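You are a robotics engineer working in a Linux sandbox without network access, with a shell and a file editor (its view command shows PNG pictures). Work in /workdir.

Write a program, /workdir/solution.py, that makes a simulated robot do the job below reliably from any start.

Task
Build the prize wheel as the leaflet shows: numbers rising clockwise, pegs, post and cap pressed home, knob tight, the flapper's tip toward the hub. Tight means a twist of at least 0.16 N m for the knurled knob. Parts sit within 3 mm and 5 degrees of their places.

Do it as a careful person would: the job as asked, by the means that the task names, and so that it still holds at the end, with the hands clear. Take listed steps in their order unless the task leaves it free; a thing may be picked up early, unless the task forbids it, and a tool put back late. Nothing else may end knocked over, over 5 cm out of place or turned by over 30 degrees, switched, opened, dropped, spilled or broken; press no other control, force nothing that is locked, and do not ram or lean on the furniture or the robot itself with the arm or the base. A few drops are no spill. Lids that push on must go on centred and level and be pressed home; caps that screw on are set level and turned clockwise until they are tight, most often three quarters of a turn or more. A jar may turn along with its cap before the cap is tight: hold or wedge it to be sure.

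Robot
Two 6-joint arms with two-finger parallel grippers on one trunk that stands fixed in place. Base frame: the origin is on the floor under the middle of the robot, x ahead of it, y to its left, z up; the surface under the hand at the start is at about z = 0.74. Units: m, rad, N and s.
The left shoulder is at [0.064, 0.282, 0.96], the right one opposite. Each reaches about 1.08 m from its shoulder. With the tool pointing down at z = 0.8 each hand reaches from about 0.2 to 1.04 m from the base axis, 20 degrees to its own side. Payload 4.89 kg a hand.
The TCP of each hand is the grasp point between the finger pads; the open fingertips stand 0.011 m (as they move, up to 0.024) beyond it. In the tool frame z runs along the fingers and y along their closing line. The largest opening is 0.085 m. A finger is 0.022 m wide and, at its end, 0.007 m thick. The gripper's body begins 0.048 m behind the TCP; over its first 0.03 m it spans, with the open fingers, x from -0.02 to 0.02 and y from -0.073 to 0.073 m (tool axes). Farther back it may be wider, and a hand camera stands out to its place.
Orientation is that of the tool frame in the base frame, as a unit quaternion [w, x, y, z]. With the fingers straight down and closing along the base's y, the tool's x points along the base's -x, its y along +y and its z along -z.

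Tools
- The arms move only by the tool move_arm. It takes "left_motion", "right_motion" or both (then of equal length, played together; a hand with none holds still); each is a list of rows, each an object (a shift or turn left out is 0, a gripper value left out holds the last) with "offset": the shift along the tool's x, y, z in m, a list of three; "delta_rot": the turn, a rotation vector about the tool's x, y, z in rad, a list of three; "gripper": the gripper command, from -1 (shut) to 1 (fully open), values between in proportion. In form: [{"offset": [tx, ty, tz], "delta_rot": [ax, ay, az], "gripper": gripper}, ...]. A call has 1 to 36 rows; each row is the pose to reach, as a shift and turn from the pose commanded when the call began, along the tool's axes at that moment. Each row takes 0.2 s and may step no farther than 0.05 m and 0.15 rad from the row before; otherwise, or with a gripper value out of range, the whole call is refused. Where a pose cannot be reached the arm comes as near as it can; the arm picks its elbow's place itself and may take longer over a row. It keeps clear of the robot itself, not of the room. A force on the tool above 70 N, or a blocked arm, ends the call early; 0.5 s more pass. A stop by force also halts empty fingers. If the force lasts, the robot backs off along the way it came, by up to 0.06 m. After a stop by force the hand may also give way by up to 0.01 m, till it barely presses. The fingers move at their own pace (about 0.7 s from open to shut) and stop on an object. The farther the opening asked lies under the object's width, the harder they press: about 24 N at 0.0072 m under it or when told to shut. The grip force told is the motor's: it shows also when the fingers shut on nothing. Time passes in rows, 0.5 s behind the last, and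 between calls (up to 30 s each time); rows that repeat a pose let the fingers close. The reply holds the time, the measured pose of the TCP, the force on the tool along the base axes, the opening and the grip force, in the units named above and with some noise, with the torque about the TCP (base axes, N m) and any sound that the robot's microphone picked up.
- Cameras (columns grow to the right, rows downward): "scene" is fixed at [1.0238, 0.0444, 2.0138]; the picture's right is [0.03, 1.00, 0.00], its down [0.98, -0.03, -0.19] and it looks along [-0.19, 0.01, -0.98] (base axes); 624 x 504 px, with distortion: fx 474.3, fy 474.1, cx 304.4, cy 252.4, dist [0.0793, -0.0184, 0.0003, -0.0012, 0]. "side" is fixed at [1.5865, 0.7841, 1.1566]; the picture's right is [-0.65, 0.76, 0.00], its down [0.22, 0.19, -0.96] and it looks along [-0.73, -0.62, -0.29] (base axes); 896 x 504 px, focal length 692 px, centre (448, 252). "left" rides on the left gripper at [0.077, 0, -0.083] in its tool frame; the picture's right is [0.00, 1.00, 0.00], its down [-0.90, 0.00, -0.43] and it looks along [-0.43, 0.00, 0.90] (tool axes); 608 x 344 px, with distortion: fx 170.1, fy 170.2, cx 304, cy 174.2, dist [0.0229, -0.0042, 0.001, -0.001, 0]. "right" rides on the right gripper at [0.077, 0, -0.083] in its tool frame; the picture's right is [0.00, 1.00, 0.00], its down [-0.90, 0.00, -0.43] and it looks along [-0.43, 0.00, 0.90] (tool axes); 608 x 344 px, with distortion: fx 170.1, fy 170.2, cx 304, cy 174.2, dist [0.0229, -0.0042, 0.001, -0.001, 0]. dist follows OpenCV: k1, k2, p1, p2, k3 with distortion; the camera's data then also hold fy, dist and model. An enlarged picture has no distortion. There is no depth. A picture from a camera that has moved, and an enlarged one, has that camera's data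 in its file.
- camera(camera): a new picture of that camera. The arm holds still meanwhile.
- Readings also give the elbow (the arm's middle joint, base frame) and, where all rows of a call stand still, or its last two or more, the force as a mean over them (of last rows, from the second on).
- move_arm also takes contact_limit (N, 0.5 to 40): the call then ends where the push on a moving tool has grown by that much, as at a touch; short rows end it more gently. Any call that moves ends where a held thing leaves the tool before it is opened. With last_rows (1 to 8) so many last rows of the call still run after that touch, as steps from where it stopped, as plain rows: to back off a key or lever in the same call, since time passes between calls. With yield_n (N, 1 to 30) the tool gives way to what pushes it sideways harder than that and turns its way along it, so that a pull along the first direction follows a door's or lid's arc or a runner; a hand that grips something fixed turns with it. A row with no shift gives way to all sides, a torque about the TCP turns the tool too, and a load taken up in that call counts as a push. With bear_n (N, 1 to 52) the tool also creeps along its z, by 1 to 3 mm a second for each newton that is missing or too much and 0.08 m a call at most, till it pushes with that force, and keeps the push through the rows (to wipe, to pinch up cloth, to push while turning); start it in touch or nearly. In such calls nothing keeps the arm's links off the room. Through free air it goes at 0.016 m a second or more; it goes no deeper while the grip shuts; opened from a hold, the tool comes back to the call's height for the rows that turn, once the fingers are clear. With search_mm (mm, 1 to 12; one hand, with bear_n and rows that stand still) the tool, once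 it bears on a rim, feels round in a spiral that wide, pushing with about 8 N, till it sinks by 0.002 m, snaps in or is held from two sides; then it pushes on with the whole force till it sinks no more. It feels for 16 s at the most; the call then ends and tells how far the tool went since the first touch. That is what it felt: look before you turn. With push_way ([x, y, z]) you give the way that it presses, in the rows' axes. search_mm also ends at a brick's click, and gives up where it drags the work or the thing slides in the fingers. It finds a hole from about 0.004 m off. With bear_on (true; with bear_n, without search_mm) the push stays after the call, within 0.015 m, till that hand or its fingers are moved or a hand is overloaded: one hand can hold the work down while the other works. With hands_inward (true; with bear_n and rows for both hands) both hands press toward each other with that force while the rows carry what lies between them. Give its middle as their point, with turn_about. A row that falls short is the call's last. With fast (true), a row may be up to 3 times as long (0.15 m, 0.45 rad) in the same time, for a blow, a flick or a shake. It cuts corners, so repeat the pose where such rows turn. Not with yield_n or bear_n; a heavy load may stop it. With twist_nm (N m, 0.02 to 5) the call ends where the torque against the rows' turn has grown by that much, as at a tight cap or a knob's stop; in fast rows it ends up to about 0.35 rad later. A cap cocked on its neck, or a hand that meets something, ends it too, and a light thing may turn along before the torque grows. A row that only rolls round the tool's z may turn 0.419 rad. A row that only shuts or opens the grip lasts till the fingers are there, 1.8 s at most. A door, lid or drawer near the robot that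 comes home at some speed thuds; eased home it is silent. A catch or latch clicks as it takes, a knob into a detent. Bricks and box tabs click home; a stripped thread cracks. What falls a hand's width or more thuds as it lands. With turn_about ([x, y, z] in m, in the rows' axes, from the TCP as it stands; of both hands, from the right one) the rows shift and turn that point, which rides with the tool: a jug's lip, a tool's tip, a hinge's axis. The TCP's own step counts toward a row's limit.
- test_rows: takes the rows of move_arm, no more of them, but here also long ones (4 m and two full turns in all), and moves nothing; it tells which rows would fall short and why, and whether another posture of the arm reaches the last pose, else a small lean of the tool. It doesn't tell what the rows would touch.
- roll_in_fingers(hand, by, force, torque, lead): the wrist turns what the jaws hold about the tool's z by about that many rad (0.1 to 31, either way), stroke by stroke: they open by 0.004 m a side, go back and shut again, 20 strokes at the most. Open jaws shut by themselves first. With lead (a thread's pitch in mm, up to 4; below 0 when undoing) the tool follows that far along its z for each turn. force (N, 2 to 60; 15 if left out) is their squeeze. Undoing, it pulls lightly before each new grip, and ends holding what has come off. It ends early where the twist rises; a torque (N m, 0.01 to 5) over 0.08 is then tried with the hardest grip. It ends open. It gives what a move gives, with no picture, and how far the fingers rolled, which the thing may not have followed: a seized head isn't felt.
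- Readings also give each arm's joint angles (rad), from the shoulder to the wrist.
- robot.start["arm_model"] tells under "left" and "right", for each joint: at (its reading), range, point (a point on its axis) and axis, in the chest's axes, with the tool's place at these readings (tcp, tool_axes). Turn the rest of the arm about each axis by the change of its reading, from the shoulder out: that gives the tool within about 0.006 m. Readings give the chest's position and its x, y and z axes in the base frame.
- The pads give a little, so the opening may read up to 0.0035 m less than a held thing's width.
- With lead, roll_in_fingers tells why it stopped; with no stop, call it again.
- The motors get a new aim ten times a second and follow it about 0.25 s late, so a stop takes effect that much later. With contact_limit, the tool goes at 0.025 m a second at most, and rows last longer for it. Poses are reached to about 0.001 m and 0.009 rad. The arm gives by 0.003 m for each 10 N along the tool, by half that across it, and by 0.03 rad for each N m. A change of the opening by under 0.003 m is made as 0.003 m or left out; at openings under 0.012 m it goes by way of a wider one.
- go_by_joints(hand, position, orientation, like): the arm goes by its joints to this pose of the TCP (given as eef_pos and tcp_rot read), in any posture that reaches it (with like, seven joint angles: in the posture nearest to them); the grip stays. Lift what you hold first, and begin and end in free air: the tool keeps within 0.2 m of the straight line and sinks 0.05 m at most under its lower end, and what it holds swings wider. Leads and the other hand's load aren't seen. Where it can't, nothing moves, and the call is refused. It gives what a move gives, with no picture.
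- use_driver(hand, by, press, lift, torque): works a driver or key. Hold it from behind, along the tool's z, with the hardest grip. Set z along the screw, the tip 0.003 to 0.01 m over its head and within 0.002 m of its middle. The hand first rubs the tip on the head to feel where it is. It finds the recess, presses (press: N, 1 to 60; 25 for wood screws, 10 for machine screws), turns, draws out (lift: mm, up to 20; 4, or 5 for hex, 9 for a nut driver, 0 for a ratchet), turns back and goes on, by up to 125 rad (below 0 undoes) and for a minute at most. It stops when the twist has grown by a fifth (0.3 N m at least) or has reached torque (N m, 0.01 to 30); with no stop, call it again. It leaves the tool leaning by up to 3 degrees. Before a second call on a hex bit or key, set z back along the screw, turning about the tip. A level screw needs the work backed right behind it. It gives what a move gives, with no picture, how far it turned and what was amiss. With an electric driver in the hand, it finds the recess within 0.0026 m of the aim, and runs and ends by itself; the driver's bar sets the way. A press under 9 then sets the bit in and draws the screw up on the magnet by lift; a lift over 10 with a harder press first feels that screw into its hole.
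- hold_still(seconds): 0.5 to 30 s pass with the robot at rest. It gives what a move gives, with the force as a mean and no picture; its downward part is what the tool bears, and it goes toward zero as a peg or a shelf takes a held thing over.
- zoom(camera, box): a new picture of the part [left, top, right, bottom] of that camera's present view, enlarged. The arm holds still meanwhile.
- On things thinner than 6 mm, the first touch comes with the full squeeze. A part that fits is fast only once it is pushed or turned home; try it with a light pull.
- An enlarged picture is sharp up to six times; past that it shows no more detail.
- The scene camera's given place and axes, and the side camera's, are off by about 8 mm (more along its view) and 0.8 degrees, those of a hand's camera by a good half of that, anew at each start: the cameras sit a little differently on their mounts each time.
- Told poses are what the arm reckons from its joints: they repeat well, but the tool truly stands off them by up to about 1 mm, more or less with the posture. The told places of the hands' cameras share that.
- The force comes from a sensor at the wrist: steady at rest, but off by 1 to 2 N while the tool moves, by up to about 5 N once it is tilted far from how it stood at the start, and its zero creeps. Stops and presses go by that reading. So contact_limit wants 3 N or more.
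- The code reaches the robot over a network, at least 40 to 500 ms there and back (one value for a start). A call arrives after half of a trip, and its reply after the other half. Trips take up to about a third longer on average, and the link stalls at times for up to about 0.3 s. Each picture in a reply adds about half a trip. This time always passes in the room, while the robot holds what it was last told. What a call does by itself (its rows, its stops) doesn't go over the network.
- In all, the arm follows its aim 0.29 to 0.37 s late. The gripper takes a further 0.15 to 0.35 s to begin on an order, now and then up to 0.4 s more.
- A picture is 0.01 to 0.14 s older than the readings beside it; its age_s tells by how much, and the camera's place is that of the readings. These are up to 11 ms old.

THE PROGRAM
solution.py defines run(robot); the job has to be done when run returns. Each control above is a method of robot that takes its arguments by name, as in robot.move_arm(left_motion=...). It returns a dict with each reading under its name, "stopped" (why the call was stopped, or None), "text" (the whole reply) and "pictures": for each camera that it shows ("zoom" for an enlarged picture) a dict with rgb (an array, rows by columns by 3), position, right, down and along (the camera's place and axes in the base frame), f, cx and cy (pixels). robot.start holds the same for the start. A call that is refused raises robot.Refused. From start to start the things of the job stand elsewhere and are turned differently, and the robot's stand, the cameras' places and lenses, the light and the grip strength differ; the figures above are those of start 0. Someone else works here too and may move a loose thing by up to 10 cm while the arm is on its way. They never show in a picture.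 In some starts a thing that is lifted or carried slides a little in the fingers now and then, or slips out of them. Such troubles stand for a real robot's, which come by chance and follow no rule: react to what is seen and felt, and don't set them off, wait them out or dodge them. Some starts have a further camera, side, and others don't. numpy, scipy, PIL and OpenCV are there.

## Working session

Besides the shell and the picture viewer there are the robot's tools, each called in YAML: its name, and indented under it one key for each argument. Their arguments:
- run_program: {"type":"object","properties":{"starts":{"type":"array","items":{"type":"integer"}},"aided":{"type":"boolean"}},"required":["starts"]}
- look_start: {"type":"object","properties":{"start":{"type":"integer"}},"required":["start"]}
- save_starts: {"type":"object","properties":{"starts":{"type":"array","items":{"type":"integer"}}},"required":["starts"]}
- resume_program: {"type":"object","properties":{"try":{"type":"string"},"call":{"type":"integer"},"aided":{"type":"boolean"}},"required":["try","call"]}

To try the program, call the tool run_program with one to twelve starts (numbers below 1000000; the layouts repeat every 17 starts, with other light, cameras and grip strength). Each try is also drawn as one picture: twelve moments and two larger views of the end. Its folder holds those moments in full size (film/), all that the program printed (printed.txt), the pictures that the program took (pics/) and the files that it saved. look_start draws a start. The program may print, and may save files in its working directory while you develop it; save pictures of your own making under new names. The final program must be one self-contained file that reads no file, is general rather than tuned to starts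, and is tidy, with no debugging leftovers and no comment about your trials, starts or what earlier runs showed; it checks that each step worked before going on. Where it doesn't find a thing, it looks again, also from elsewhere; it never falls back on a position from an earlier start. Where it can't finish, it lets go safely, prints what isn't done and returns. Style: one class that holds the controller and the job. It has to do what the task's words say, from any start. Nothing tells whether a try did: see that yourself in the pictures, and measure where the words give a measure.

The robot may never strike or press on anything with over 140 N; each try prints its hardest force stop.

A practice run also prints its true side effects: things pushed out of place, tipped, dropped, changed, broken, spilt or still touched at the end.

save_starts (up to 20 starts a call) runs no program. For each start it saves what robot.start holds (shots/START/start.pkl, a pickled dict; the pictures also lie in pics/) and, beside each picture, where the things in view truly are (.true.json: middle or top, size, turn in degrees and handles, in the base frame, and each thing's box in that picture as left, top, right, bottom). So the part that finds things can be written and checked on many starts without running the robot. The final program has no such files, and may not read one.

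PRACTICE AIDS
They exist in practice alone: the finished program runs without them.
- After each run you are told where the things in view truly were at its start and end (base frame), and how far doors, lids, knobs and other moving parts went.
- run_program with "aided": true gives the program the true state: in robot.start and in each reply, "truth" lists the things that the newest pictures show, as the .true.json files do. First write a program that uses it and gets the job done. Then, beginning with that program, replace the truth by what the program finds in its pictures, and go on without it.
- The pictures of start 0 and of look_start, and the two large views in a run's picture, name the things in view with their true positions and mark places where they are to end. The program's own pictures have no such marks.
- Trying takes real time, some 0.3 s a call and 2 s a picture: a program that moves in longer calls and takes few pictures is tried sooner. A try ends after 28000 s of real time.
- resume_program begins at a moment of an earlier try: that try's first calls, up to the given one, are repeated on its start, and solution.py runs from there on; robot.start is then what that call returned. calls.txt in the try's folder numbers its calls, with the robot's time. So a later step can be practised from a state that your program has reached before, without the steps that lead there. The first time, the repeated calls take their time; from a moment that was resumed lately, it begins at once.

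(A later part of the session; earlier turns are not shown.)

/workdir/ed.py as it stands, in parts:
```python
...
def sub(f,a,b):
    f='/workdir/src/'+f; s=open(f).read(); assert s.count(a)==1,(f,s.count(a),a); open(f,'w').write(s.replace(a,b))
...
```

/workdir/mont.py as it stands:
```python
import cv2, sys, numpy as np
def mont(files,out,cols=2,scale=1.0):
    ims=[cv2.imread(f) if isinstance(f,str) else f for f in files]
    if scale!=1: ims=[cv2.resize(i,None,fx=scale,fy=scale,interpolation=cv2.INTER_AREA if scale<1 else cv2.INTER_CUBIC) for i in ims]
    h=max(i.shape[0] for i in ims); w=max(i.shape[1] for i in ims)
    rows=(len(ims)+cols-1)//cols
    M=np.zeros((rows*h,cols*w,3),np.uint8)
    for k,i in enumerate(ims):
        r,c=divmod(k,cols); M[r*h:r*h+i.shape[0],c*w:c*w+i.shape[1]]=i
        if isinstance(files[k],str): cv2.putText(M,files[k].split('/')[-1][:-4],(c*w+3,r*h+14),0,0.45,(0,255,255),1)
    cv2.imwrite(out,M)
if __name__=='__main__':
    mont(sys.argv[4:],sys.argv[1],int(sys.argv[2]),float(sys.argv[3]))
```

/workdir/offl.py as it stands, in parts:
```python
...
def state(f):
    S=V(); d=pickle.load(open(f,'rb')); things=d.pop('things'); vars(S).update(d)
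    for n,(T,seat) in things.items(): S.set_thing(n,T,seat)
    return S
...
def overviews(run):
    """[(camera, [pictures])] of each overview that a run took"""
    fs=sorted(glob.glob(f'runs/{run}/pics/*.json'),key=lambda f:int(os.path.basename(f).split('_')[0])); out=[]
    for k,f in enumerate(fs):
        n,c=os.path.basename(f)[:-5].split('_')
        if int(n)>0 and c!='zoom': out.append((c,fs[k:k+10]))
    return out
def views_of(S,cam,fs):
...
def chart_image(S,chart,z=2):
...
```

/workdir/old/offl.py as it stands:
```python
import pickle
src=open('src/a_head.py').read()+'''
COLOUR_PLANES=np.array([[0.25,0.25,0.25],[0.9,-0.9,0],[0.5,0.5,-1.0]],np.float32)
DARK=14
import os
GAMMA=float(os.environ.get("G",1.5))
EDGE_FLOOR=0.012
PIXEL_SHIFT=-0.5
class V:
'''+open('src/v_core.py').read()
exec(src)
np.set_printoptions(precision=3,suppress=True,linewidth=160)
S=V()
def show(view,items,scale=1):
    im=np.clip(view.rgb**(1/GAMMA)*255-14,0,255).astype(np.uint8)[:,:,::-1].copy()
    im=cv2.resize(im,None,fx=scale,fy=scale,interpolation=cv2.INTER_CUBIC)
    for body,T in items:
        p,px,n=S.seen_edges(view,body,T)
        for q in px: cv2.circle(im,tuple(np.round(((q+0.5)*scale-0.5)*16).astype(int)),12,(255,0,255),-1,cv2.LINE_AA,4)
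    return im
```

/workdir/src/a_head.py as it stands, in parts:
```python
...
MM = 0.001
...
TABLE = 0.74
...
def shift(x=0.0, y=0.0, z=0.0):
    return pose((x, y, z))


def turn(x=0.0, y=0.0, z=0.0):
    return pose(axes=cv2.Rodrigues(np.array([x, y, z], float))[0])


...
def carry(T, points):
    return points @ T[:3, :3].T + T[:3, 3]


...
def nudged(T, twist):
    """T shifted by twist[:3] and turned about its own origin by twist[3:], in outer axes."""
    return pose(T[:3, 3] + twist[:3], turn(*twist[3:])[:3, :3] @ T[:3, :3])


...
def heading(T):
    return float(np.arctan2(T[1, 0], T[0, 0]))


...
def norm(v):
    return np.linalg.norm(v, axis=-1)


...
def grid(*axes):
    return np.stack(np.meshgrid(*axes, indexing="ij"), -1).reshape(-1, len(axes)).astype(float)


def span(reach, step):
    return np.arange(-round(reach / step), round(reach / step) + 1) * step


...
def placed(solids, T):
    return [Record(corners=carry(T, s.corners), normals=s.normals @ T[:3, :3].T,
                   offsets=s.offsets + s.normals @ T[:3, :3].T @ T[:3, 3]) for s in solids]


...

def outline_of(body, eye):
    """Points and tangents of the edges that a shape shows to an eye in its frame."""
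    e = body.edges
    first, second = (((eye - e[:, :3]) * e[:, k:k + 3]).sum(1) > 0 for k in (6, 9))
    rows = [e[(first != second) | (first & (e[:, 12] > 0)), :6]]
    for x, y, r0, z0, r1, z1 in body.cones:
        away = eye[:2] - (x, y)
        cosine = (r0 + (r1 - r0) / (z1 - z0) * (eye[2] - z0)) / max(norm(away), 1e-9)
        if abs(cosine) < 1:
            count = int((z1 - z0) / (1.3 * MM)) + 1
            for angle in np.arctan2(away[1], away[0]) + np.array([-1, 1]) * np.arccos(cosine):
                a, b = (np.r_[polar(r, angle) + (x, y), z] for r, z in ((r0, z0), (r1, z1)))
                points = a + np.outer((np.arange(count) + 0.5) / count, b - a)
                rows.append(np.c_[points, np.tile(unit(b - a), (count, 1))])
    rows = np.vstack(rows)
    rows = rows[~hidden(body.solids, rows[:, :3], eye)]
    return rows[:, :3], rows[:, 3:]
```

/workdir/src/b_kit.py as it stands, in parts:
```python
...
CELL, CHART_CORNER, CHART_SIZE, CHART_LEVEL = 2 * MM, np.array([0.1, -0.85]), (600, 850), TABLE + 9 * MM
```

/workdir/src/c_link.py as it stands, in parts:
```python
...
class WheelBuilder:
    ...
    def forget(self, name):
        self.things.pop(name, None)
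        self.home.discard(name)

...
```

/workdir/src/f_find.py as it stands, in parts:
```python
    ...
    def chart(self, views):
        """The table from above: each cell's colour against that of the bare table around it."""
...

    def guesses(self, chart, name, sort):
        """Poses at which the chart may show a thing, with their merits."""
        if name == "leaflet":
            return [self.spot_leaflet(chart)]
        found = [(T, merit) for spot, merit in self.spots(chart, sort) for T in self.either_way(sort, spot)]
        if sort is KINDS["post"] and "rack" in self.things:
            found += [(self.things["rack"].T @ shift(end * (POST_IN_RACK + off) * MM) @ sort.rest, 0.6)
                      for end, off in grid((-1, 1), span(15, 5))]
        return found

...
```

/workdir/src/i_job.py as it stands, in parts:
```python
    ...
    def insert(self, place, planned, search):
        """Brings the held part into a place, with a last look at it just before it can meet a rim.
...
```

```bash
cd /workdir && cat src/i_job.py
```

```text
    # ------------------------------------------------------------ handling

    def opening(self, hand, tool, width, solids):
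        """The widest useful opening around a part for which the fingers have room."""
        for spare in np.array([20, 14, 10, 8]) * MM:
            if self.room(hand, tool[None], hand_spheres(width + spare), solids).min() > 2.5 * MM:
                return width + spare
        return width + 6 * MM

    @staticmethod
    def alike(name, T, like):
        """Of the poses that are all the same as T for a round part, the one nearest to like."""
        return T @ turn(z=heading(inverse(T) @ like)) if KINDS[name].turns == 1 or name in PEGS else T

    def lift(self, hand, height=HOVER):
        self.relax(hand)
        self.go(hand, shift(z=height) @ self.tool(hand), pace=0.5)

    def descend(self, hand, tool, width, name):
        """Brings the open fingers down around a thing."""
        over = max(s.corners[:, 2].max() for s in self.things[name].solids) - tool[2, 3] + fingertip(width)
        self.go(hand, shift(z=max(over, 10 * MM) + 6 * MM) @ tool, width)
        self.slide(hand, tool, contact_limit=6)
        self.note("at grasp", twist_between(tool, self.tool(hand)) / MM, self.force(hand))
        if self.tool(hand)[2, 3] > tool[2, 3] + 2.5 * MM:
            raise Trouble(f"the fingers met something at the {name}")
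        self.relax(hand)

    def take(self, move):
        """Looks at a part from above, grips it and lifts it. Returns False if it lies otherwise than planned."""
        hand, name, hold, sort = move.hand, move.name, move.hold, self.things[move.name].sort
        self.travel(hand, shift(z=HOVER + sort.rest[2, 3]) @ move.part @ hold.tool, hold.span + 20 * MM)
        self.measure(hand, name)
        part = self.alike(name, self.things[name].T, move.part)
        tool, solids = part @ hold.tool, self.solids([name])
        if norm(twist_between(move.part, part)[3:]) > 0.5 or np.isinf(self.effort(hand, tool[None], hold.span + 6 * MM, solids)):
            return False
        self.descend(hand, tool, self.opening(hand, tool, hold.span, solids), name)
        if hold.rough:  # the pads' corners have to be right down on the table
            self.slide(hand, shift(z=-4 * MM) @ tool, contact_limit=3)
            self.relax(hand)
        self.grip(hand, 0)
        self.note("grip", self.width(hand), hold.width, self.force(hand))
        if not hold.width - 4 * MM < self.width(hand) < hold.span + 2 * MM:
            self.ghosts.append(part[:3, 3])
            raise Trouble(f"the fingers missed the {name}")
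        grip = inverse(self.tool(hand)) @ tool @ inverse(hold.square)
        grip[1, 3] = inverse(hold.square)[1, 3]
        self.held = Record(hand=hand, name=name, grip=grip, width=hold.width, sort=sort, origin=part)
        if self.fitted("wheel"):
            self.draw_out(hand)
        self.lift(hand)
        return True

    def draw_out(self, hand):
        """Draws the held part out from under the wheel, if it reaches under its rim."""
        points = carry(self.tool(hand), self.load_spheres()[:, :3]) - self.things["wheel"].T[:3, 3]
        depth = KINDS["wheel"].radius + 3 * MM - norm(points[points[:, 2] < 0, :2]).min(initial=1)
        if depth > 0:
            self.lift(hand, 5 * MM)
            self.go(hand, shift(*1.2 * depth * unit(points.mean(0)[:2])) @ self.tool(hand), pace=0.5)

    def let_go(self):
        """Opens the fingers and lifts them off."""
        hand, name = self.held.hand, self.held.name
        self.relax(hand)
        self.held = None
        self.grip(hand, self.opening(hand, self.tool(hand), self.width(hand) + 1.5 * MM, self.solids([name])))
        self.lift(hand)

    def height_over(self, place):
        return self.things[self.held.name].T[2, 3] - place[2, 3]

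    def set_down(self, place):
        """Lays the held part on a free place of the table."""
        hand, name, planned = self.held.hand, self.held.name, place @ inverse(self.held.grip)
        self.travel(hand, shift(z=25 * MM) @ planned)
        self.slide(hand, shift(z=-6 * MM) @ planned, contact_limit=4)
        self.note("laid", name, self.height_over(place) / MM)
        self.let_go()
        self.set_thing(name, place)

    def lay_aside(self):
        """Lays the held part down wherever the hand can do so best. The post stands nowhere but in its rack."""
        hand, name, sort = self.held.hand, self.held.name, self.held.sort
        places = self.held.origin[None] if sort is KINDS["post"] else \
            np.vstack([shift(*spot, TABLE) @ spins(12) @ sort.rest for spot in self.free_spots(name)])
        costs = self.effort(hand, places @ inverse(self.held.grip), self.held.width + 8 * MM, self.solids([name]))
        self.set_down(places[costs.argmin()])

    def bear(self, hand, force, tools=None, **options):
        """Bears straight down with a force, in one place or along a way."""
        self.move(hand, tools or [self.tool(hand)] * 6, bear_n=force, push_way=(-self.tool(hand)[2, :3]).tolist(), **options)

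    def drag(self, move):
        """Pulls a part over the table with the shut fingertips."""
        hand, name, before = move.hand, move.name, self.middle(move.name)
        self.travel(hand, shift(z=HOVER) @ move.tool, OPEN / 2)
        self.measure(hand, name)
        tool = shift(*self.middle(name) - before) @ move.tool
        self.go(hand, shift(z=CLOSE) @ tool, 0)
        if not self.slide(hand, shift(z=-5 * MM) @ tool, contact_limit=4):
            raise Trouble(f"the fingertips missed the {name}")
        self.bear(hand, 4)
        self.bear(hand, 4, list(self.line(self.tool(hand), move.step @ self.tool(hand))[::2]))
        self.set_thing(name, move.step @ self.things[name].T)
        self.lift(hand)
        self.survey()

    def shove(self, move):
        """Pinches the leaflet's top edge and slides it over the table."""
        hand, before = move.hand, self.things["leaflet"].T
        self.travel(hand, move.tool @ shift(z=-HOVER), PINCH.span)
        try:
            if self.slide(hand, move.tool, contact_limit=4):
                raise Trouble("the fingers met something at the leaflet")
            self.grip(hand, 0)
            self.note("pinched", self.width(hand), self.force(hand))
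            if abs(self.width(hand) - PINCH.width) > 1.3 * MM:
                raise Trouble("the fingers missed the leaflet")
            if self.leaflet_place is None:
                self.leaflet_place = before
            if self.slide(hand, shift(*move.step) @ move.tool, contact_limit=8):
                raise Trouble("the leaflet doesn't slide freely")
        finally:
            if self.width(hand) < PINCH.span / 2:
                self.set_thing("leaflet", shift(*(self.tool(hand) - move.tool)[:2, 3]) @ before)
            self.relax(hand)
            self.grip(hand, PINCH.span)
            self.go(hand, self.tool(hand) @ shift(z=-HOVER), pace=0.5)
        self.survey()

    def goal_for(self, place, planned):
        """The tool's pose that brings the held part to a place, near to the planned pose of the tool."""
        return self.alike(self.held.name, place, planned @ self.held.grip) @ inverse(self.held.grip)

    def rocked(self, name, place):
        """A peg's place as it leans when the wheel rocks under the push on its rim."""
        if name not in PEGS:
            return place
        axis = np.cross(UP, unit((place - self.things["wheel"].T)[:3, 3]))
        return nudged(place @ shift(z=10 * MM), np.r_[0, 0, 0, axis * 2 * DEG]) @ shift(z=-10 * MM)

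    def lower(self, way, place):
        """Lowers the held part till it meets something. Returns whether it has gone into the place.
        A peg's depth only tells that under a steady push, which takes up the wheel's rocking."""
        hand, name = self.held.hand, self.held.name
        self.follow(hand, way, contact_limit=5)
        self.note("down", name, self.height_over(place) / MM, self.force(hand), twist_between(way[-1], self.tool(hand)) / MM)
        if name in PEGS and self.height_over(place) > FITTINGS[name].within:
            self.bear(hand, 7, [self.tool(hand)] * 10)
            self.note("borne", name, self.height_over(place) / MM, self.force(hand))
        return -6.5 * MM < self.height_over(place) < FITTINGS[name].within

    def insert(self, place, planned, search):
        """Brings the held part into a place, with a last look at it just before it can meet a rim.
        Returns whether it went in."""
        hand, name, fitting = self.held.hand, self.held.name, FITTINGS[self.held.name]
        self.slide(hand, shift(z=fitting.entry + 8 * MM) @ self.goal_for(place, planned), contact_limit=5)
        self.measure_load()
        goal = self.goal_for(place, planned)
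        if not self.possible(hand, goal, self.held.width, self.solids([name])):
            raise Trouble(f"the {name} has slid too far in the fingers")
        over, end = shift(z=fitting.entry + 5 * MM) @ goal, shift(z=fitting.lowest) @ goal
        if self.lower([*self.line(self.tool(hand), over), *self.line(over, end)], place):
            return True
        if not search or self.height_over(place) < 0:
            return False
        self.bear(hand, 8, search_mm=4)
        self.note("searched", name, self.height_over(place) / MM, self.force(hand), twist_between(goal, self.tool(hand)) / MM)
        self.relax(hand)
        return self.lower(self.line(self.tool(hand), shift(z=min(fitting.lowest - self.height_over(place), 0)) @ self.tool(hand)), place)

    def fit(self, move):
        """Brings the held part into its seat, lets it go and checks it there."""
        hand, name, host = move.hand, move.name, SEATS[move.name][0]
        eye = (move.seat @ move.hold.tool @ self.mount[hand])[2, 3] - move.seat[2, 3]
        above = shift(z=max(FITTINGS[name].entry + 30 * MM, 75 * MM - eye))
        self.focus = name
        self.home.discard(name)
        for attempt in range(3):
            self.travel(hand, above @ self.things[host].T @ move.seat @ move.hold.tool)
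            self.measure_seat(hand, name)
            place = self.things[host].T @ move.seat
            if self.insert(self.rocked(name, place), place @ move.hold.tool, attempt > 0):
                self.let_go()
                seat = self.alike(name, move.seat, np.eye(4))
                self.set_thing(name, self.things[host].T @ seat, seat)
                self.inspect(hand, name)
                return
            self.lift(hand, above[2, 3] - self.height_over(place))
        raise Trouble(f"the {name} doesn't go into its seat")

    def handiest(self, name, tools, width, angles=(0,)):
        """Of the tool's poses in a fitted thing's frame, the one that serves best while the thing, or the
        wheel that carries it, turns by the angles. Returns the effort, the hand and the pose."""
        T = self.things[name].T
        axle = self.things["wheel"].T if name in PEGS else T
        ways = np.array([axle @ turn(z=angle) @ inverse(axle) @ T for angle in angles])[:, None] @ tools
        options = []
        for hand in HANDS:
            joints = self.joints_for(hand, ways)
            costs = self.effort(hand, ways.reshape(-1, 4, 4), width, self.solids([name, *PEGS])).reshape(len(ways), -1).max(0)
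            costs += 0.1 * np.abs(joints[0] - self.joints_for(hand, self.tool(hand))).sum(1)
            costs[(np.abs(np.diff(joints[..., 5], axis=0)) > 1).any(0)] = np.inf
            options.append((costs.min(), hand, tools[costs.argmin()]))
        return min(options, key=lambda option: option[0])

    def reach_for(self, name, tools, width, angles=(0,)):
        """Brings the handier hand over a fitted thing. Returns it and its best pose in the thing's frame."""
        cost, hand, tool = self.handiest(name, tools, width, angles)
        if np.isinf(cost):
            raise Trouble(f"no hand can get at the {name}")
        above = shift(z=40 * MM) @ self.things[name].T @ tool
        self.travel(hand, above, width)
        self.inspect(hand, name)
        self.travel(hand, above, width)
        return hand, tool

    def spin(self, name, angle):
        """Turns the wheel on its axle or the flapper on its pin."""
        handle = HANDLES[name if name == "flapper" else "peg" if self.fitted("cover") else "hub"]
        shares, width = np.linspace(0, 1, int(abs(angle) / (8 * DEG)) + 2), handle.width + 8 * MM
        goal = self.things[name].T @ turn(z=angle)
        hand, tool = self.reach_for(name, handle.tools, width, angle * shares)
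        start = self.things[name].T
        angle += wrap(heading(inverse(start) @ goal) - angle)
        self.descend(hand, start @ tool, width, name)
        self.grip(hand, handle.width - 3 * MM)
        self.follow(hand, [start @ turn(z=angle * share) @ tool for share in shares], pace=0.7)
        self.note("turned", self.force(hand), self.reading[hand + "_ft_torque"])
        self.grip(hand, width)
        self.move_thing(name, start @ turn(z=angle))
        self.lift(hand)
        self.inspect(hand, name)

    def tighten(self):
        """Screws the knob down till it is tight."""
        handle = HANDLES["knob"]
        hand, tool = self.reach_for("knob", handle.tools, handle.width + 8 * MM, span(0.9, 0.45))
        tool = self.things["knob"].T @ tool
        self.slide(hand, shift(z=28 * MM) @ tool)
        for _ in range(6):
            joints = np.linspace(self.joints_for(hand, self.tool(hand)), self.joints_for(hand, tool), 30)
            self.follow(hand, self.arm_at(hand, joints)[0], contact_limit=6)
            reply = self.call("roll_in_fingers", hand=hand, by=17, lead=THREAD_LEAD, torque=TIGHT, force=30)
            self.note("rolled", twist_between(tool, self.tool(hand)) / MM, self.force(hand))
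            if "rose to the torque" in str(reply["stopped"]):
                self.lift(hand)
                return
        raise Trouble("the knob doesn't get tight")

    def press(self, hand, name, tool, pushes):
        """Sets the shut fingertips on a part and pushes ever harder. It is home once it snaps, or if it ends
        low enough under them. Returns whether it was so before they let up."""
        self.focus = name
        self.go(hand, shift(z=14 * MM) @ tool)
        if not self.slide(hand, shift(z=-10 * MM) @ tool, contact_limit=5):
            self.forget(name)
            raise Trouble(f"the fingertips missed the {name}")
        self.note("touched", name, twist_between(tool, self.tool(hand)) / MM, self.force(hand))
        for force, reach in pushes:
            self.move(hand, [shift(*self.force(hand) * GIVE * (1, 1, 0)) @ self.tool(hand)])
            strokes = [shift(*reach * at) @ self.tool(hand) for at in WIGGLE if reach]
            self.bear(hand, force, [self.tool(hand)] * 3 + strokes + [self.tool(hand)] * 3)
            self.note("pressed", name, force, name in self.home, twist_between(tool, self.tool(hand)) / MM, self.force(hand))
            if name in self.home:
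                break
        if self.tool(hand)[2, 3] - tool[2, 3] < FITTINGS[name].home:
            self.home.add(name)
        in_time = name in self.home
        self.lift(hand, 40 * MM)
        return in_time

    def secure(self, name):
        """Presses or screws a part home."""
        tops = ROUND @ shift(z=KINDS[name].corners[:, 2].max()) @ DOWN @ shift(z=-fingertip(0))
        if name == "knob":
            self.tighten()
        elif name in PEGS and self.handiest(name, tops, 0)[0] > 2 * TURN_COST:
            angles = np.array([-90, -60, -30, 30, 60, 90]) * DEG
            self.spin("wheel", min(angles, key=lambda angle: self.handiest(name, tops, 0, [angle])[0] + 0.1 * abs(angle)))
        hand, tool = self.reach_for(name, tops, 0)
        tool = self.things[name].T @ tool
        if not self.press(hand, name, tool, [(6, 0)] if name == "knob" else PUSHES) and name in self.home:
            self.press(hand, name, tool, PUSHES[1:])
        self.inspect(hand, name)
        if name not in self.home:
            raise Trouble(f"the {name} doesn't go home")

    # ------------------------------------------------------------ the job

    def decide(self, names):
        """The next move for one of some alike parts. Those that seem out of reach get a closer look."""
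        seen = [name for name in names if name in self.things]
        if not seen:
            raise Trouble(f"the {names[0]} isn't to be seen")
        move = self.choose(seen)
        for name in seen:
            hand = not move and self.look_down(self.middle(name), 0.12)
            if hand:
                self.measure(hand, name)
                move = self.choose(seen)
        if not move:
            raise Trouble(f"no hand can take the {seen[0]}")
        return move

    def carry_out(self, move):
        self.note("plan", move)
        if move.name == "leaflet":
            self.shove(move)
        elif hasattr(move, "step"):
            self.drag(move)
        elif getattr(move, "turn", 0):
            self.spin("wheel", move.turn)
        elif not self.take(move):
            return
        elif hasattr(move, "place"):
            self.set_down(move.place)
        else:
            self.fit(move)

    def turn_due(self, name):
        """How far the wheel has to turn for its blue segment to face the post, or the flapper for its tip
        to face the hub."""
        T, goal = (self.things[SEGMENTS[4]].T, 0) if name == "wheel" else (self.things[name].T, np.pi)
        return wrap(goal - heading(inverse(self.things["base"].T) @ T))

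    def flapper_askew(self):
        return self.fitted("flapper") and bool(abs(self.turn_due("flapper")) > 2.5 * DEG)

    def undone(self):
        return [name for name in sum(STEPS, []) if not self.fitted(name) or not (FITTINGS[name].home is None or name in self.home)]

    def due(self):
        """The parts that the leaflet's first open step still asks for."""
        return next(filter(None, ([name for name in names if name in self.undone()] for names in STEPS)), [])

    def next_move(self):
        """Does the next thing of the leaflet's first open step, but first sees that the leaflet gets back."""
        if self.table is None:
            self.get_bearings()
        if self.due() == ["cover"]:
            self.review(SEGMENTS)
        due, errand = self.due(), self.leaflet_aside() and self.plan_return()
        loose = [name for name in due if not self.fitted(name)]
        if errand:
            self.carry_out(errand)
        elif self.flapper_askew():
            self.spin("flapper", self.turn_due("flapper"))
        elif loose in (["cover"], ["flapper"]) and abs(self.turn_due("wheel")) > 5 * DEG:
            self.spin("wheel", np.clip(self.turn_due("wheel"), -120 * DEG, 120 * DEG))
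        elif loose:
            self.carry_out(self.decide(loose))
        elif due:
            self.secure(due[0])
        else:
            raise Trouble("the leaflet can't be put back")
        if due and not self.due():
            self.review(["flapper"])

    def left_to_do(self):
        return self.undone() + ["aiming the flapper"] * self.flapper_askew() + ["putting the leaflet back"] * self.leaflet_aside()

    def clear_hands(self):
        """Gets the hands empty and away from all things."""
        for hand in HANDS:
            if self.tool(hand)[2, 3] < TABLE + 0.14:
                if not self.held and self.reading[hand + "_finger_force"] > 2:
                    self.grip(hand, self.width(hand) + 8 * MM)
                self.relax(hand)
                self.go(hand, self.arm_at(hand, self.column(hand, self.tool(hand), TABLE + 0.15))[0], pace=0.5)
        if self.held:
            self.lay_aside()
        self.park()

    def build(self):
        """Works through the leaflet. After a setback it clears the hands and takes stock."""
        self.rise()
        troubled, moves, fewest = False, 0, np.inf
        while self.left_to_do() and self.doubt < MOST_SETBACKS and moves < MOST_MOVES:
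            try:
                if troubled:
                    self.clear_hands()
                    if self.table is not None:
                        self.survey()
                troubled, moves = False, moves + 1
                self.checkpoint()
                self.next_move()
            except Trouble as trouble:
                print(f"Setback: {trouble}.")
                troubled, self.doubt = True, self.doubt + 1
            left = len(self.undone()) + sum(not self.fitted(name) for name in SEATS)
            if left < fewest:
                self.doubt, self.ghosts, moves, fewest = 0, [], 0, left
        try:
            self.clear_hands()
        except Trouble as trouble:
            print(f"The hands aren't clear: {trouble}.")
        print(f"Not done: {', '.join(self.left_to_do())}." if self.left_to_do() else "The prize wheel is built.")


def run(robot):
    WheelBuilder(robot).build()
```

```bash
cd /workdir && cat src/z_dev.py offl.py pr.sh ed.py
```

```text
# ======== development hooks (not part of the final program)
import base64, pickle, time, traceback, zlib
np.set_printoptions(precision=2, suppress=True, linewidth=200)
STATE = None
STOP = None


class Dev(WheelBuilder):
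    calls = 0
    shots = 0
    truth = {}

    def call(self, control, **arguments):
        self.calls += 1
        reply = super().call(control, **arguments)
        if reply.get("stopped"):
            print("   stop:", str(reply["stopped"])[:110])
        if reply.get("heard"):
            print("[%d] heard" % self.calls, reply["heard"], self.focus)
        if reply.get("truth"):
            self.truth = reply["truth"]
        return reply

    def rise(self):
        if not STATE:
            super().rise()

    def note(self, *args):
        out, T = [], None
        for a in args:
            if isinstance(a, np.ndarray) and a.shape == (4, 4):
                T = a
                out.append("(%.1f %.1f %.1f h%.1f t%.1f)" % (*(a[:3, 3] * 1000 - (0, 0, 740)), heading(a) / DEG, np.arccos(min(a[2, 2], 1)) / DEG))
            elif isinstance(a, Record) and hasattr(a, "rgb"):
                im = np.clip(np.maximum(a.rgb, 0) ** (1 / GAMMA) * 255 - 14, 0, 255).astype(np.uint8)[:, :, ::-1].copy()
                for p in self.seen_edges(a, KINDS[args[1]].body, T)[1]:
                    cv2.circle(im, (int(p[0] * 16), int(p[1] * 16)), 10, (255, 0, 255), -1, cv2.LINE_AA, 4)
                self.shots += 1
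                tag = "v%03d_%s_%s" % (self.shots, args[0], args[1].replace(" ", ""))
                cv2.imwrite(tag + ".jpg", im)
                keep = {**vars(a), "rgb": a.rgb.astype(np.float16)}
                pickle.dump((keep, args[1], T, {n: (t.T, t.seat) for n, t in self.things.items()}, self.held and vars(self.held), {h: self.tool(h) for h in HANDS}), open(tag + ".pkl", "wb"))
                out.append("v%03d" % self.shots)
            elif isinstance(a, Record) and hasattr(a, "lane"):
                out.append("%s %s SHOVE %s cost %.1f" % (a.name, a.hand, a.step[:2], a.cost))
            elif isinstance(a, Record) and hasattr(a, "step"):
                out.append("%s %s DRAG %s cost %.1f" % (a.name, a.hand, a.step[:2, 3], a.cost))
            elif isinstance(a, Record):
                out.append("%s %s %s tilt %d w%.0f cost %.1f turn %d %s" % (a.name, a.hand, "rough" * a.hold.rough, round(a.hold.tilt / DEG), a.hold.width / MM, a.cost, round(getattr(a, "turn", 0) / DEG), a.place[:2, 3] if hasattr(a, "place") else ""))
            elif isinstance(a, float):
                out.append("%.4g" % a)
            elif isinstance(a, np.ndarray) and args[0] in ('calibrate', 'adjust') and a.shape == (3,):
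                out.append(str(a * 1000))
            else:
                out.append(str(a))
        if args[0] != "find":
            print("[%d %.0fs]" % (self.calls, self.reading["time"]), *out)

    def checkpoint(self):
        keep = {k: v for k, v in vars(self).items() if k not in ("robot", "lens")}
        keep["reading"] = {k: v for k, v in self.reading.items() if k != "pictures"}
        keep["things"] = {n: (t.T, t.seat) for n, t in self.things.items()}
        keep["lens"] = {c: Record(**{**vars(v), "rgb": None}) for c, v in self.lens.items()}
        pickle.dump(keep, open("state%04d.pkl" % self.calls, "wb"))
        print("== checkpoint", self.calls, "real %.0f" % (time.time() - BEGAN))
        if STOP and self.fitted(STOP):
            raise KeyboardInterrupt


def run(robot):
    global BEGAN
    BEGAN = time.time()
    if STATE:
        job = Dev.__new__(Dev)
        job.leaflet_place = None
        vars(job).update(pickle.loads(zlib.decompress(base64.b64decode(STATE))))
        job.robot, things, job.things = robot, job.things, {}
        for name, (T, seat) in things.items():
            job.set_thing(name, T, seat)
        job.reading.update(robot.start)
    else:
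        job = Dev(robot)
    try:
        job.build()
    except KeyboardInterrupt:
        pass
    except Exception:
        print(traceback.format_exc()[-700:])
    print("real %.0f s, %d calls" % (time.time() - BEGAN, job.calls))
    print("\n" * 1900)
import pickle,time,sys,glob
from mont import mont
exec(''.join(open(f).read() for f in sorted(glob.glob('/workdir/src/[a-y]_*.py'))))
class V(WheelBuilder):
    def __init__(self): self.things={}; self.leaflet_place=None; self.home=set(); self.notes=[]; self.held=None; self.doubt=0; self.table=None; self.chance=np.random.default_rng(0)
    def note(self,*a): self.notes.append(a)
np.set_printoptions(precision=3,suppress=True,linewidth=160)
def to8(im): return np.clip(np.maximum(im,0)**(1/GAMMA)*255-14,0,255).astype(np.uint8)[:,:,::-1].copy()
def replay(f):
    keep,name,T,things,held,tools=pickle.load(open(f,'rb'))
    v=Record(**keep); v.rgb=v.rgb.astype(np.float32)
    S=V()
    for n,(t,seat) in things.items(): S.set_thing(n,t,seat)
    S.held=held and Record(**held); S.tools=tools
    return S,v,name,T
def draw(S,v,body,T,im=None,col=(255,0,255)):
    if im is None: im=to8(v.rgb)
    for p in S.seen_edges(v,body,T)[1]: cv2.circle(im,(int(p[0]*16),int(p[1]*16)),10,col,-1,cv2.LINE_AA,4)
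    return im
def state(f):
    S=V(); d=pickle.load(open(f,'rb')); things=d.pop('things'); vars(S).update(d)
    for n,(T,seat) in things.items(): S.set_thing(n,T,seat)
    return S
def put(S,hand,T):
    S.reading[hand+'_eef_pos']=T[:3,3]; S.reading[hand+'_tcp_rot']=np.roll(Rotation.from_matrix(T[:3,:3]).as_quat(),1)
import json,os
def overviews(run):
    """[(camera, [pictures])] of each overview that a run took"""
    fs=sorted(glob.glob(f'runs/{run}/pics/*.json'),key=lambda f:int(os.path.basename(f).split('_')[0])); out=[]
    for k,f in enumerate(fs):
        n,c=os.path.basename(f)[:-5].split('_')
        if int(n)>0 and c!='zoom': out.append((c,fs[k:k+10]))
    return out
def views_of(S,cam,fs):
    vs=[]
    for f in fs:
        d=json.load(open(f)); d['rgb']=cv2.imread(f[:-5]+'.png')[:,:,::-1]
        v=S.view_of(d); v.pose=v.told@S.trim[cam]
        if cam=='scene': v.arms=[x for h in HANDS for x in placed(HAND,PARKED[h])]
        else: v.arms=placed(fingers(OPEN),v.told@inverse(S.mount[cam]))
        vs.append(v)
    return vs
def chart_image(S,chart,z=2):
    im=np.clip(np.exp(chart.tones@np.linalg.inv(TONE_PLANES).T)*150,0,255).astype(np.uint8)[:,:,::-1].copy()
    im=cv2.resize(im,None,fx=z,fy=z,interpolation=cv2.INTER_CUBIC); eye=chart.views[0].pose[:3,3]
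    for n,th in S.things.items():
        p,_=outline_of(KINDS[n].body,carry(inverse(th.T),eye)); p=carry(th.T,p); r=p-eye
        q=(eye[:2]+r[:,:2]*(eye[2]-CHART_LEVEL)/-r[:,2:]-CHART_CORNER)/CELL*z+0.5
        for a in q[::2]: cv2.circle(im,(int(a[1]*16),int(a[0]*16)),10,(255,0,255),-1,cv2.LINE_AA,4)
    return im
#!/bin/bash
# ./pr.sh RUNDIRPREFIX [width] [regex]
cat runs/$1*/printed.txt | grep -v '^ *$' | grep -v 'stop: stopped in row .* hand): the force on the tool changed' | grep -v '^    \|^  File\|^== checkpoint' | grep -E "${3:-.}" | cut -c1-${2:-200}
import re
def sub(f,a,b):
    f='/workdir/src/'+f; s=open(f).read(); assert s.count(a)==1,(f,s.count(a),a); open(f,'w').write(s.replace(a,b))
def swap(f,name,new):
    f='/workdir/src/'+f; s=open(f).read()
    m=re.search(r'    def %s\(.*?(?=\n    def |\n    @static|\n    # ---|\n\ndef |\Z)'%name,s,re.S); assert m,name
    open(f,'w').write(s[:m.start()]+new.lstrip('\n')+('\n' if m.end()==len(s) else '')+s[m.end():])
```

```bash
cd /workdir && ./pr.sh 047_start236 170 | tail -75; cat t_find.py; ls runs/047_start236 | head -80 | tr '\n' ' '
```

```text
[898 1139s] locate rack 0.9514 (574.5 -248.2 0.0 h90.3 t0.0) v177
[900 1143s] locate knob 0.6732 (601.2 -139.5 16.3 h179.0 t90.0) v178
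[900 1143s] locate rack 0.9413 (575.0 -248.1 0.1 h90.3 t0.0) v179
Setback: no hand can take the knob.
[904 1152s] work wheel 0.9287 (738.8 -190.6 31.2 h-179.0 t0.0)
[905 1152s] locate leaflet 0.9999 (510.1 -171.1 -0.2 h-0.1 t61.0) v180
[915 1152s] seek ['knob'] left
[925 1152s] seek ['knob'] right
[935 1152s] seek ['knob'] [0.74 0.01 0.74]
[946 1174s] seek ['knob'] [ 0.54 -0.19  0.74]
[957 1181s] seek ['knob'] [ 0.74 -0.39  0.74]
[968 1188s] seek ['knob'] [ 0.94 -0.19  0.74]
[981 1203s] locate wheel 0.993 (738.9 -189.9 31.3 h-179.0 t0.0) v181
[982 1203s] inspect knob 0.5703 (736.4 -191.1 72.0 h90.0 t3.2) v182 [-0.7   3.12 -0.22 25.67 48.62 -0.  ]
[984 1208s] locate knob 0.5705 (601.8 -132.0 16.3 h174.4 t90.0) v183
[984 1208s] locate rack 0.9906 (574.5 -248.3 0.1 h90.3 t0.0) v184
Setback: no hand can take the knob.
[987 1216s] work wheel 0.925 (738.9 -190.5 31.3 h-179.0 t0.0)
[988 1216s] locate leaflet 1 (510.1 -171.1 -0.2 h-0.1 t61.0) v185
[998 1216s] seek ['knob'] left
[1008 1216s] seek ['knob'] right
[1018 1216s] seek ['knob'] [0.74 0.01 0.74]
[1029 1236s] seek ['knob'] [ 0.54 -0.19  0.74]
[1040 1243s] seek ['knob'] [ 0.74 -0.39  0.74]
[1051 1250s] seek ['knob'] [ 0.94 -0.19  0.74]
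[1064 1264s] locate wheel 0.9937 (739.5 -189.8 31.3 h-178.9 t0.0) v186
[1065 1264s] inspect knob 0.5587 (736.3 -187.9 72.9 h90.0 t1.4) v187 [ 2.46  3.18  0.68 15.77 18.79  0.  ]
[1067 1271s] locate knob 0.582 (585.9 -117.6 16.3 h-129.7 t90.0) v188
[1067 1271s] locate rack 0.9359 (574.5 -246.0 0.0 h90.3 t0.0) v189
Setback: no hand can take the knob.
[1070 1278s] work wheel 0.921 (738.9 -190.5 31.3 h-178.9 t0.0)
[1071 1278s] locate leaflet 0.9973 (510.1 -171.1 -0.2 h-0.1 t61.0) v190
[1081 1278s] seek ['knob'] left
[1091 1278s] seek ['knob'] right
[1101 1278s] seek ['knob'] [0.74 0.01 0.74]
[1112 1298s] seek ['knob'] [ 0.54 -0.19  0.74]
[1123 1305s] seek ['knob'] [ 0.74 -0.39  0.74]
[1134 1314s] seek ['knob'] [ 0.94 -0.19  0.74]
[1147 1328s] locate wheel 1 (738.8 -190.1 31.3 h-179.0 t0.0) v191
[1148 1328s] inspect knob 0.3881 (736.6 -191.5 72.4 h90.0 t1.5) v192 [-1.14  2.79  0.24 13.81 21.78 -0.  ]
[1148 1328s] plan knob right  tilt 0 w33 cost 3.4 turn 0 [ 0.64 -0.42]
[1151 1340s] locate knob 0.5786 (575.2 -131.4 16.3 h-0.1 t90.0) v193
[1151 1340s] locate rack 0.9498 (574.7 -248.1 0.1 h90.2 t0.0) v194
[1153 1344s] locate knob 0.5971 (591.7 -142.5 16.3 h156.6 t90.0) v195
[1153 1344s] locate rack 0.9731 (574.8 -248.4 0.0 h90.2 t0.0) v196
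Setback: no hand can take the knob.
[1157 1352s] work wheel 0.9288 (738.8 -190.6 31.3 h-179.0 t0.0)
[1158 1352s] locate leaflet 0.9973 (510.0 -171.1 -0.2 h-0.1 t61.0) v197
[1168 1352s] seek ['knob'] left
[1178 1352s] seek ['knob'] right
[1188 1352s] seek ['knob'] [0.74 0.01 0.74]
[1199 1375s] seek ['knob'] [ 0.54 -0.19  0.74]
[1211 1387s] seek ['knob'] [ 0.74 -0.39  0.74]
[1222 1394s] seek ['knob'] [ 0.94 -0.19  0.74]
[1235 1411s] locate wheel 0.9009 (739.1 -189.8 31.1 h-179.0 t0.0) v198
[1236 1411s] inspect knob 0.5428 (738.2 -192.2 81.8 h90.0 t0.3) v199 [-1.84  1.23  9.65  2.93 -4.93  0.  ]
Setback: the knob isn't to be seen.
[1239 1420s] work wheel 0.9248 (738.8 -190.6 31.1 h-179.0 t0.0)
[1240 1420s] locate leaflet 0.9973 (510.0 -171.1 -0.3 h-0.1 t61.0) v200
[1250 1420s] seek ['knob'] left
[1260 1420s] seek ['knob'] right
[1270 1420s] seek ['knob'] [0.74 0.01 0.74]
[1281 1443s] seek ['knob'] [ 0.54 -0.19  0.74]
[1292 1452s] seek ['knob'] [ 0.74 -0.39  0.74]
[1303 1459s] seek ['knob'] [ 0.94 -0.19  0.74]
[1316 1474s] locate wheel 1 (739.1 -189.9 31.2 h-178.9 t0.0) v201
[1317 1474s] inspect knob 0.4397 (737.4 -192.3 73.6 h90.0 t0.4) v202 [-1.98  2.    1.39  6.75  3.07 -0.  ]
[1317 1474s] plan knob left  tilt 0 w33 cost 3.7 turn 0 [0.61 0.26]
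[1320 1483s] locate knob 0.5774 (604.3 -132.1 16.3 h-179.7 t90.0) v203
[1320 1483s] locate rack 0.9266 (575.0 -247.9 0.1 h90.2 t0.0) v204
[1322 1490s] locate knob 0.7254 (597.0 -122.7 16.3 h175.1 t90.0) v205
[1322 1490s] locate rack 0.9794 (574.9 -247.4 0.1 h90.2 t0.0) v206
Setback: no hand can take the knob.
Not done: knob, post, flapper, cap.
real 2600 s, 1324 calls
from offl import *
def report(tag,S,t):
    out=[]
    for n in KINDS:
        c=[(x[3]+0.5*x[2],x[2],x[3],x[4]) for x in S.notes if x[0]=='find' and x[1]==n]
        if not c: continue
        c.sort(key=lambda x:-x[0]); b=c[0]
        rest=[x for x in c[1:] if norm((x[3]-b[3])[:2,3])>0.045]
        if b[0]<1.85: out.append('%s %.2f/%.2f'%(n[:3]+n[-1],b[1],b[2]))
        if rest and rest[0][0]>1.55 and not(n in PEGS[:5]): out.append('[2nd %s %.2f/%.2f]'%(n[:3]+n[-1],*rest[0][1:3]))
    print(tag,'%.1fs'%(time.time()-t),S.missing(KINDS),' '.join(out),flush=True)
for a in sys.argv[1:] or map(str,range(17)):
    if '_' not in a:
        S=V(); views=[S.view_of(d['pic']) for d in pickle.load(open(f'survey/{a}.pkl','rb'))]
        for v in views: v.arms=[x for h in HANDS for x in placed(HAND,PARKED[h])]
        t=time.time(); S.chart_things(views,list(KINDS)); report(a,S,t)
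        G=pickle.load(open(f'survey/found{a}.pkl','rb'))
        for n,th in S.things.items():
            d=min(norm((G[m]-th.T)[:2,3]) for m in (PEGS if n in PEGS else [n]) if m in G)
            if d>0.004: print('   differs',n,d)
    else:
        S=state(sorted(glob.glob(f'runs/{a}/state*.pkl'))[1]); cam,fs=overviews(a)[1]; S.notes=[]
        t=time.time(); S.chart_things(views_of(S,cam,fs),[n for n in KINDS if n!='base']); report(a,S,t)
calls.txt film film.png pics printed.txt solution.py state0001.pkl state0058.pkl state0074.pkl state0091.pkl state0106.pkl state0122.pkl state0138.pkl state0159.pkl state0168.pkl state0184.pkl state0206.pkl state0222.pkl state0239.pkl state0257.pkl state0275.pkl state0292.pkl state0312.pkl state0314.pkl state0335.pkl state0338.pkl state0349.pkl state0360.pkl state0381.pkl state0397.pkl state0412.pkl state0426.pkl state0441.pkl state0458.pkl state0473.pkl state0496.pkl state0513.pkl state0537.pkl state0561.pkl state0649.pkl state0732.pkl state0812.pkl state0896.pkl state0898.pkl state0982.pkl state1065.pkl state1148.pkl state1151.pkl state1236.pkl state1317.pkl state1320.pkl v001_locate_bearing.jpg v001_locate_bearing.pkl v002_locate_base.jpg v002_locate_base.pkl v003_load_bearing.jpg v003_load_bearing.pkl v004_locate_base.jpg v004_locate_base.pkl v005_inspect_bearing.jpg v005_inspect_bearing.pkl v006_locate_wheel.jpg v006_locate_wheel.pkl v007_load_wheel.jpg v007_load_wheel.pkl v008_locate_wheel.jpg v008_locate_wheel.pkl v009_locate_segment1.jpg v009_locate_segment1.pkl v010_locate_flapper.jpg v010_locate_flapper.pkl v011_locate_wheel.jpg v011_locate_wheel.pkl v012_load_segment1.jpg v012_load_segment1.pkl v013_locate_wheel.jpg v013_locate_wheel.pkl v014_inspect_segment1.jpg v014_inspect_segment1.pkl v015_locate_segment2.jpg 
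```

```bash
cd /workdir && python3 - <<'E'
import glob,re,pickle,numpy as np
rows=[]
for f in sorted(glob.glob('runs/*/printed.txt')):
    t=open(f).read()
    base=re.findall(r'adjust scene .*\[ *([-\d.]+) +([-\d.]+) +[-\d.]+ *\]\s*$',t,re.M)
    for m in re.finditer(r'DROP (\w+ ?\d?) \(([-\d.]+) ([-\d.]+) ([-\d.]+)',t):
        pre=t[:m.start()]
        b=re.findall(r'locate (?:wheel|base) [\d.]+ \(([-\d.]+) ([-\d.]+) ([-\d.]+)',pre)
        b=[x for x in b if abs(float(x[2])-32)<3 or False] or base
        if not b: continue
        d=np.hypot(float(m[2])-float(b[-1][0]),float(m[3])-float(b[-1][1]))
        rows.append((f.split('/')[1],m[1],d,float(m[4])))
print(len(rows))
for r in rows:
    if r[2]<170: print(r[0],r[1],'%.0f z%.0f'%r[2:])
E
```

```text
58
018_start17 peg 3 111 z151
019_start18 segment 6 117 z109
027_start27 peg 3 163 z53
028_start43 peg 1 165 z8
028_start45 peg 6 122 z55
029_start33 peg 2 122 z85
029_start60 bearing 134 z87
042_start188 segment 6 138 z110
047_start236 knob 0 z113
```

```bash
cd /workdir && python3 - <<'E'
from ed import *
sub('a_head.py','''def outline_of(body, eye):''','''def heights(solids, places):
    """How high the solids reach over the table at each place."""
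    out = np.zeros(len(places))
    for s in solids:
        rate = np.where(np.abs(s.normals[:, 2]) < 1e-9, 1e-9, s.normals[:, 2])
        limits = (s.offsets - places @ s.normals[:, :2].T) / rate - TABLE
        low, high = limits[:, rate < 0].max(1), limits[:, rate > 0].min(1)
        out = np.where(low < high, np.maximum(out, high), out)
    return out


def outline_of(body, eye):''')
sub('f_find.py','''    def guesses(self, chart, name, sort):''','''    def settled(self, name, sort, spot):
        """How a part comes to rest over a spot of the table, on whatever other things are there."""
        spot = shift(*spot[:2, 3], TABLE) @ turn(z=heading(spot))
        points = carry(spot @ sort.rest, sort.body.edges[:, :3]) - spot[:3, 3]
        points = np.vstack([points * (share, share, 1) for share in (0.88, 0.6, 0.3)])
        under = [s for other, thing in self.things.items() if other != name for s in placed(thing.sort.body.solids, thing.T)]
        needed = heights(under, points[:, :2] + spot[:2, 3]) - points[:, 2]
        slopes = grid(*[span(0.36, 0.02)] * 2)
        lifts = (needed - slopes @ points[:, :2].T).max(1)
        k = (lifts + 2 * MM * norm(slopes)).argmin()
        return nudged(spot, np.r_[0, 0, lifts[k] + 0.5 * MM, slopes[k, 1], -slopes[k, 0], 0]) @ sort.rest

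    def guesses(self, chart, name, sort):''')
E
cat > /tmp/t1.py <<'E'
import sys; sys.path.insert(0,'/workdir')
from offl import *
run='047_start236'
S=state(f'runs/{run}/state0649.pkl'); ov=overviews(run)
print([(c,os.path.basename(fs[0])) for c,fs in ov][:12])
cam,fs=[o for o in ov if o[0]=='scene'][-1]
vs=views_of(S,cam,fs); S.forget('knob')
ch=S.chart(vs); im=chart_image(S,ch,4)
c=np.int32((S.things['base'].T[:2,3]-CHART_CORNER)/CELL*4)
cv2.imwrite('/tmp/a.png',im[c[0]-450:c[0]+350,c[1]-400:c[1]+400])
E
python3 /tmp/t1.py
```

```text
[('scene', '002_scene.json'), ('scene', '042_scene.json'), ('scene', '177_scene.json'), ('scene', '228_scene.json'), ('scene', '366_scene.json'), ('scene', '621_scene.json'), ('left', '631_left.json'), ('right', '641_right.json'), ('left', '652_left.json'), ('left', '663_left.json'), ('left', '674_left.json'), ('left', '685_left.json')]
```

View /tmp/a.png

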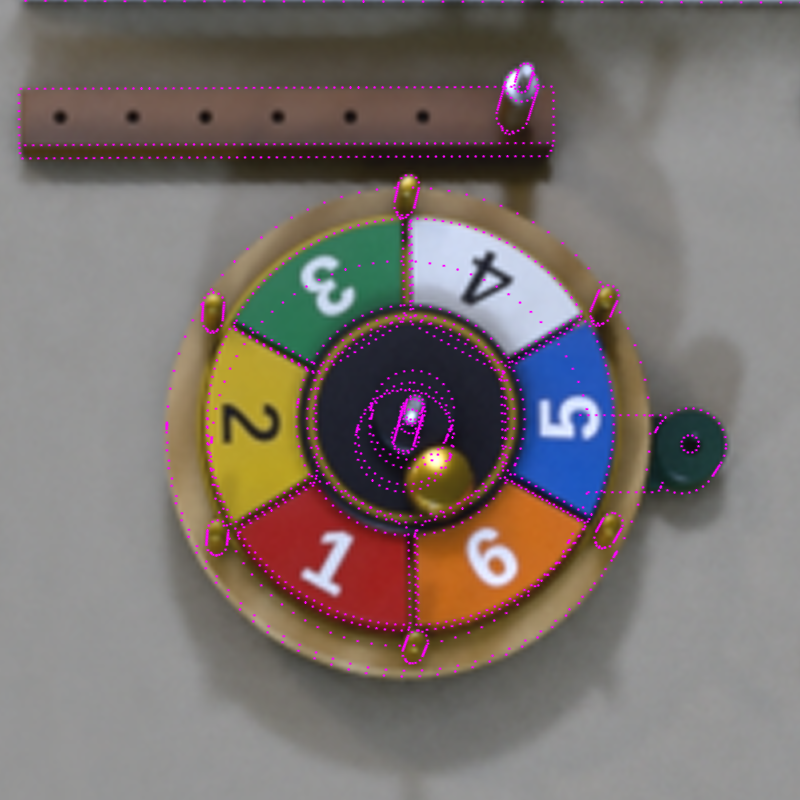

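```bash
cd /workdir && ls runs/047_start236/v*inspect_knob.jpg; python3 mont.py /tmp/m.png 3 0.7 $(ls runs/047_start236/v*inspect_knob.jpg | head -6)
```

```text
runs/047_start236/v162_inspect_knob.jpg
runs/047_start236/v167_inspect_knob.jpg
runs/047_start236/v170_inspect_knob.jpg
runs/047_start236/v175_inspect_knob.jpg
runs/047_start236/v182_inspect_knob.jpg
runs/047_start236/v187_inspect_knob.jpg
runs/047_start236/v192_inspect_knob.jpg
runs/047_start236/v199_inspect_knob.jpg
runs/047_start236/v202_inspect_knob.jpg
```

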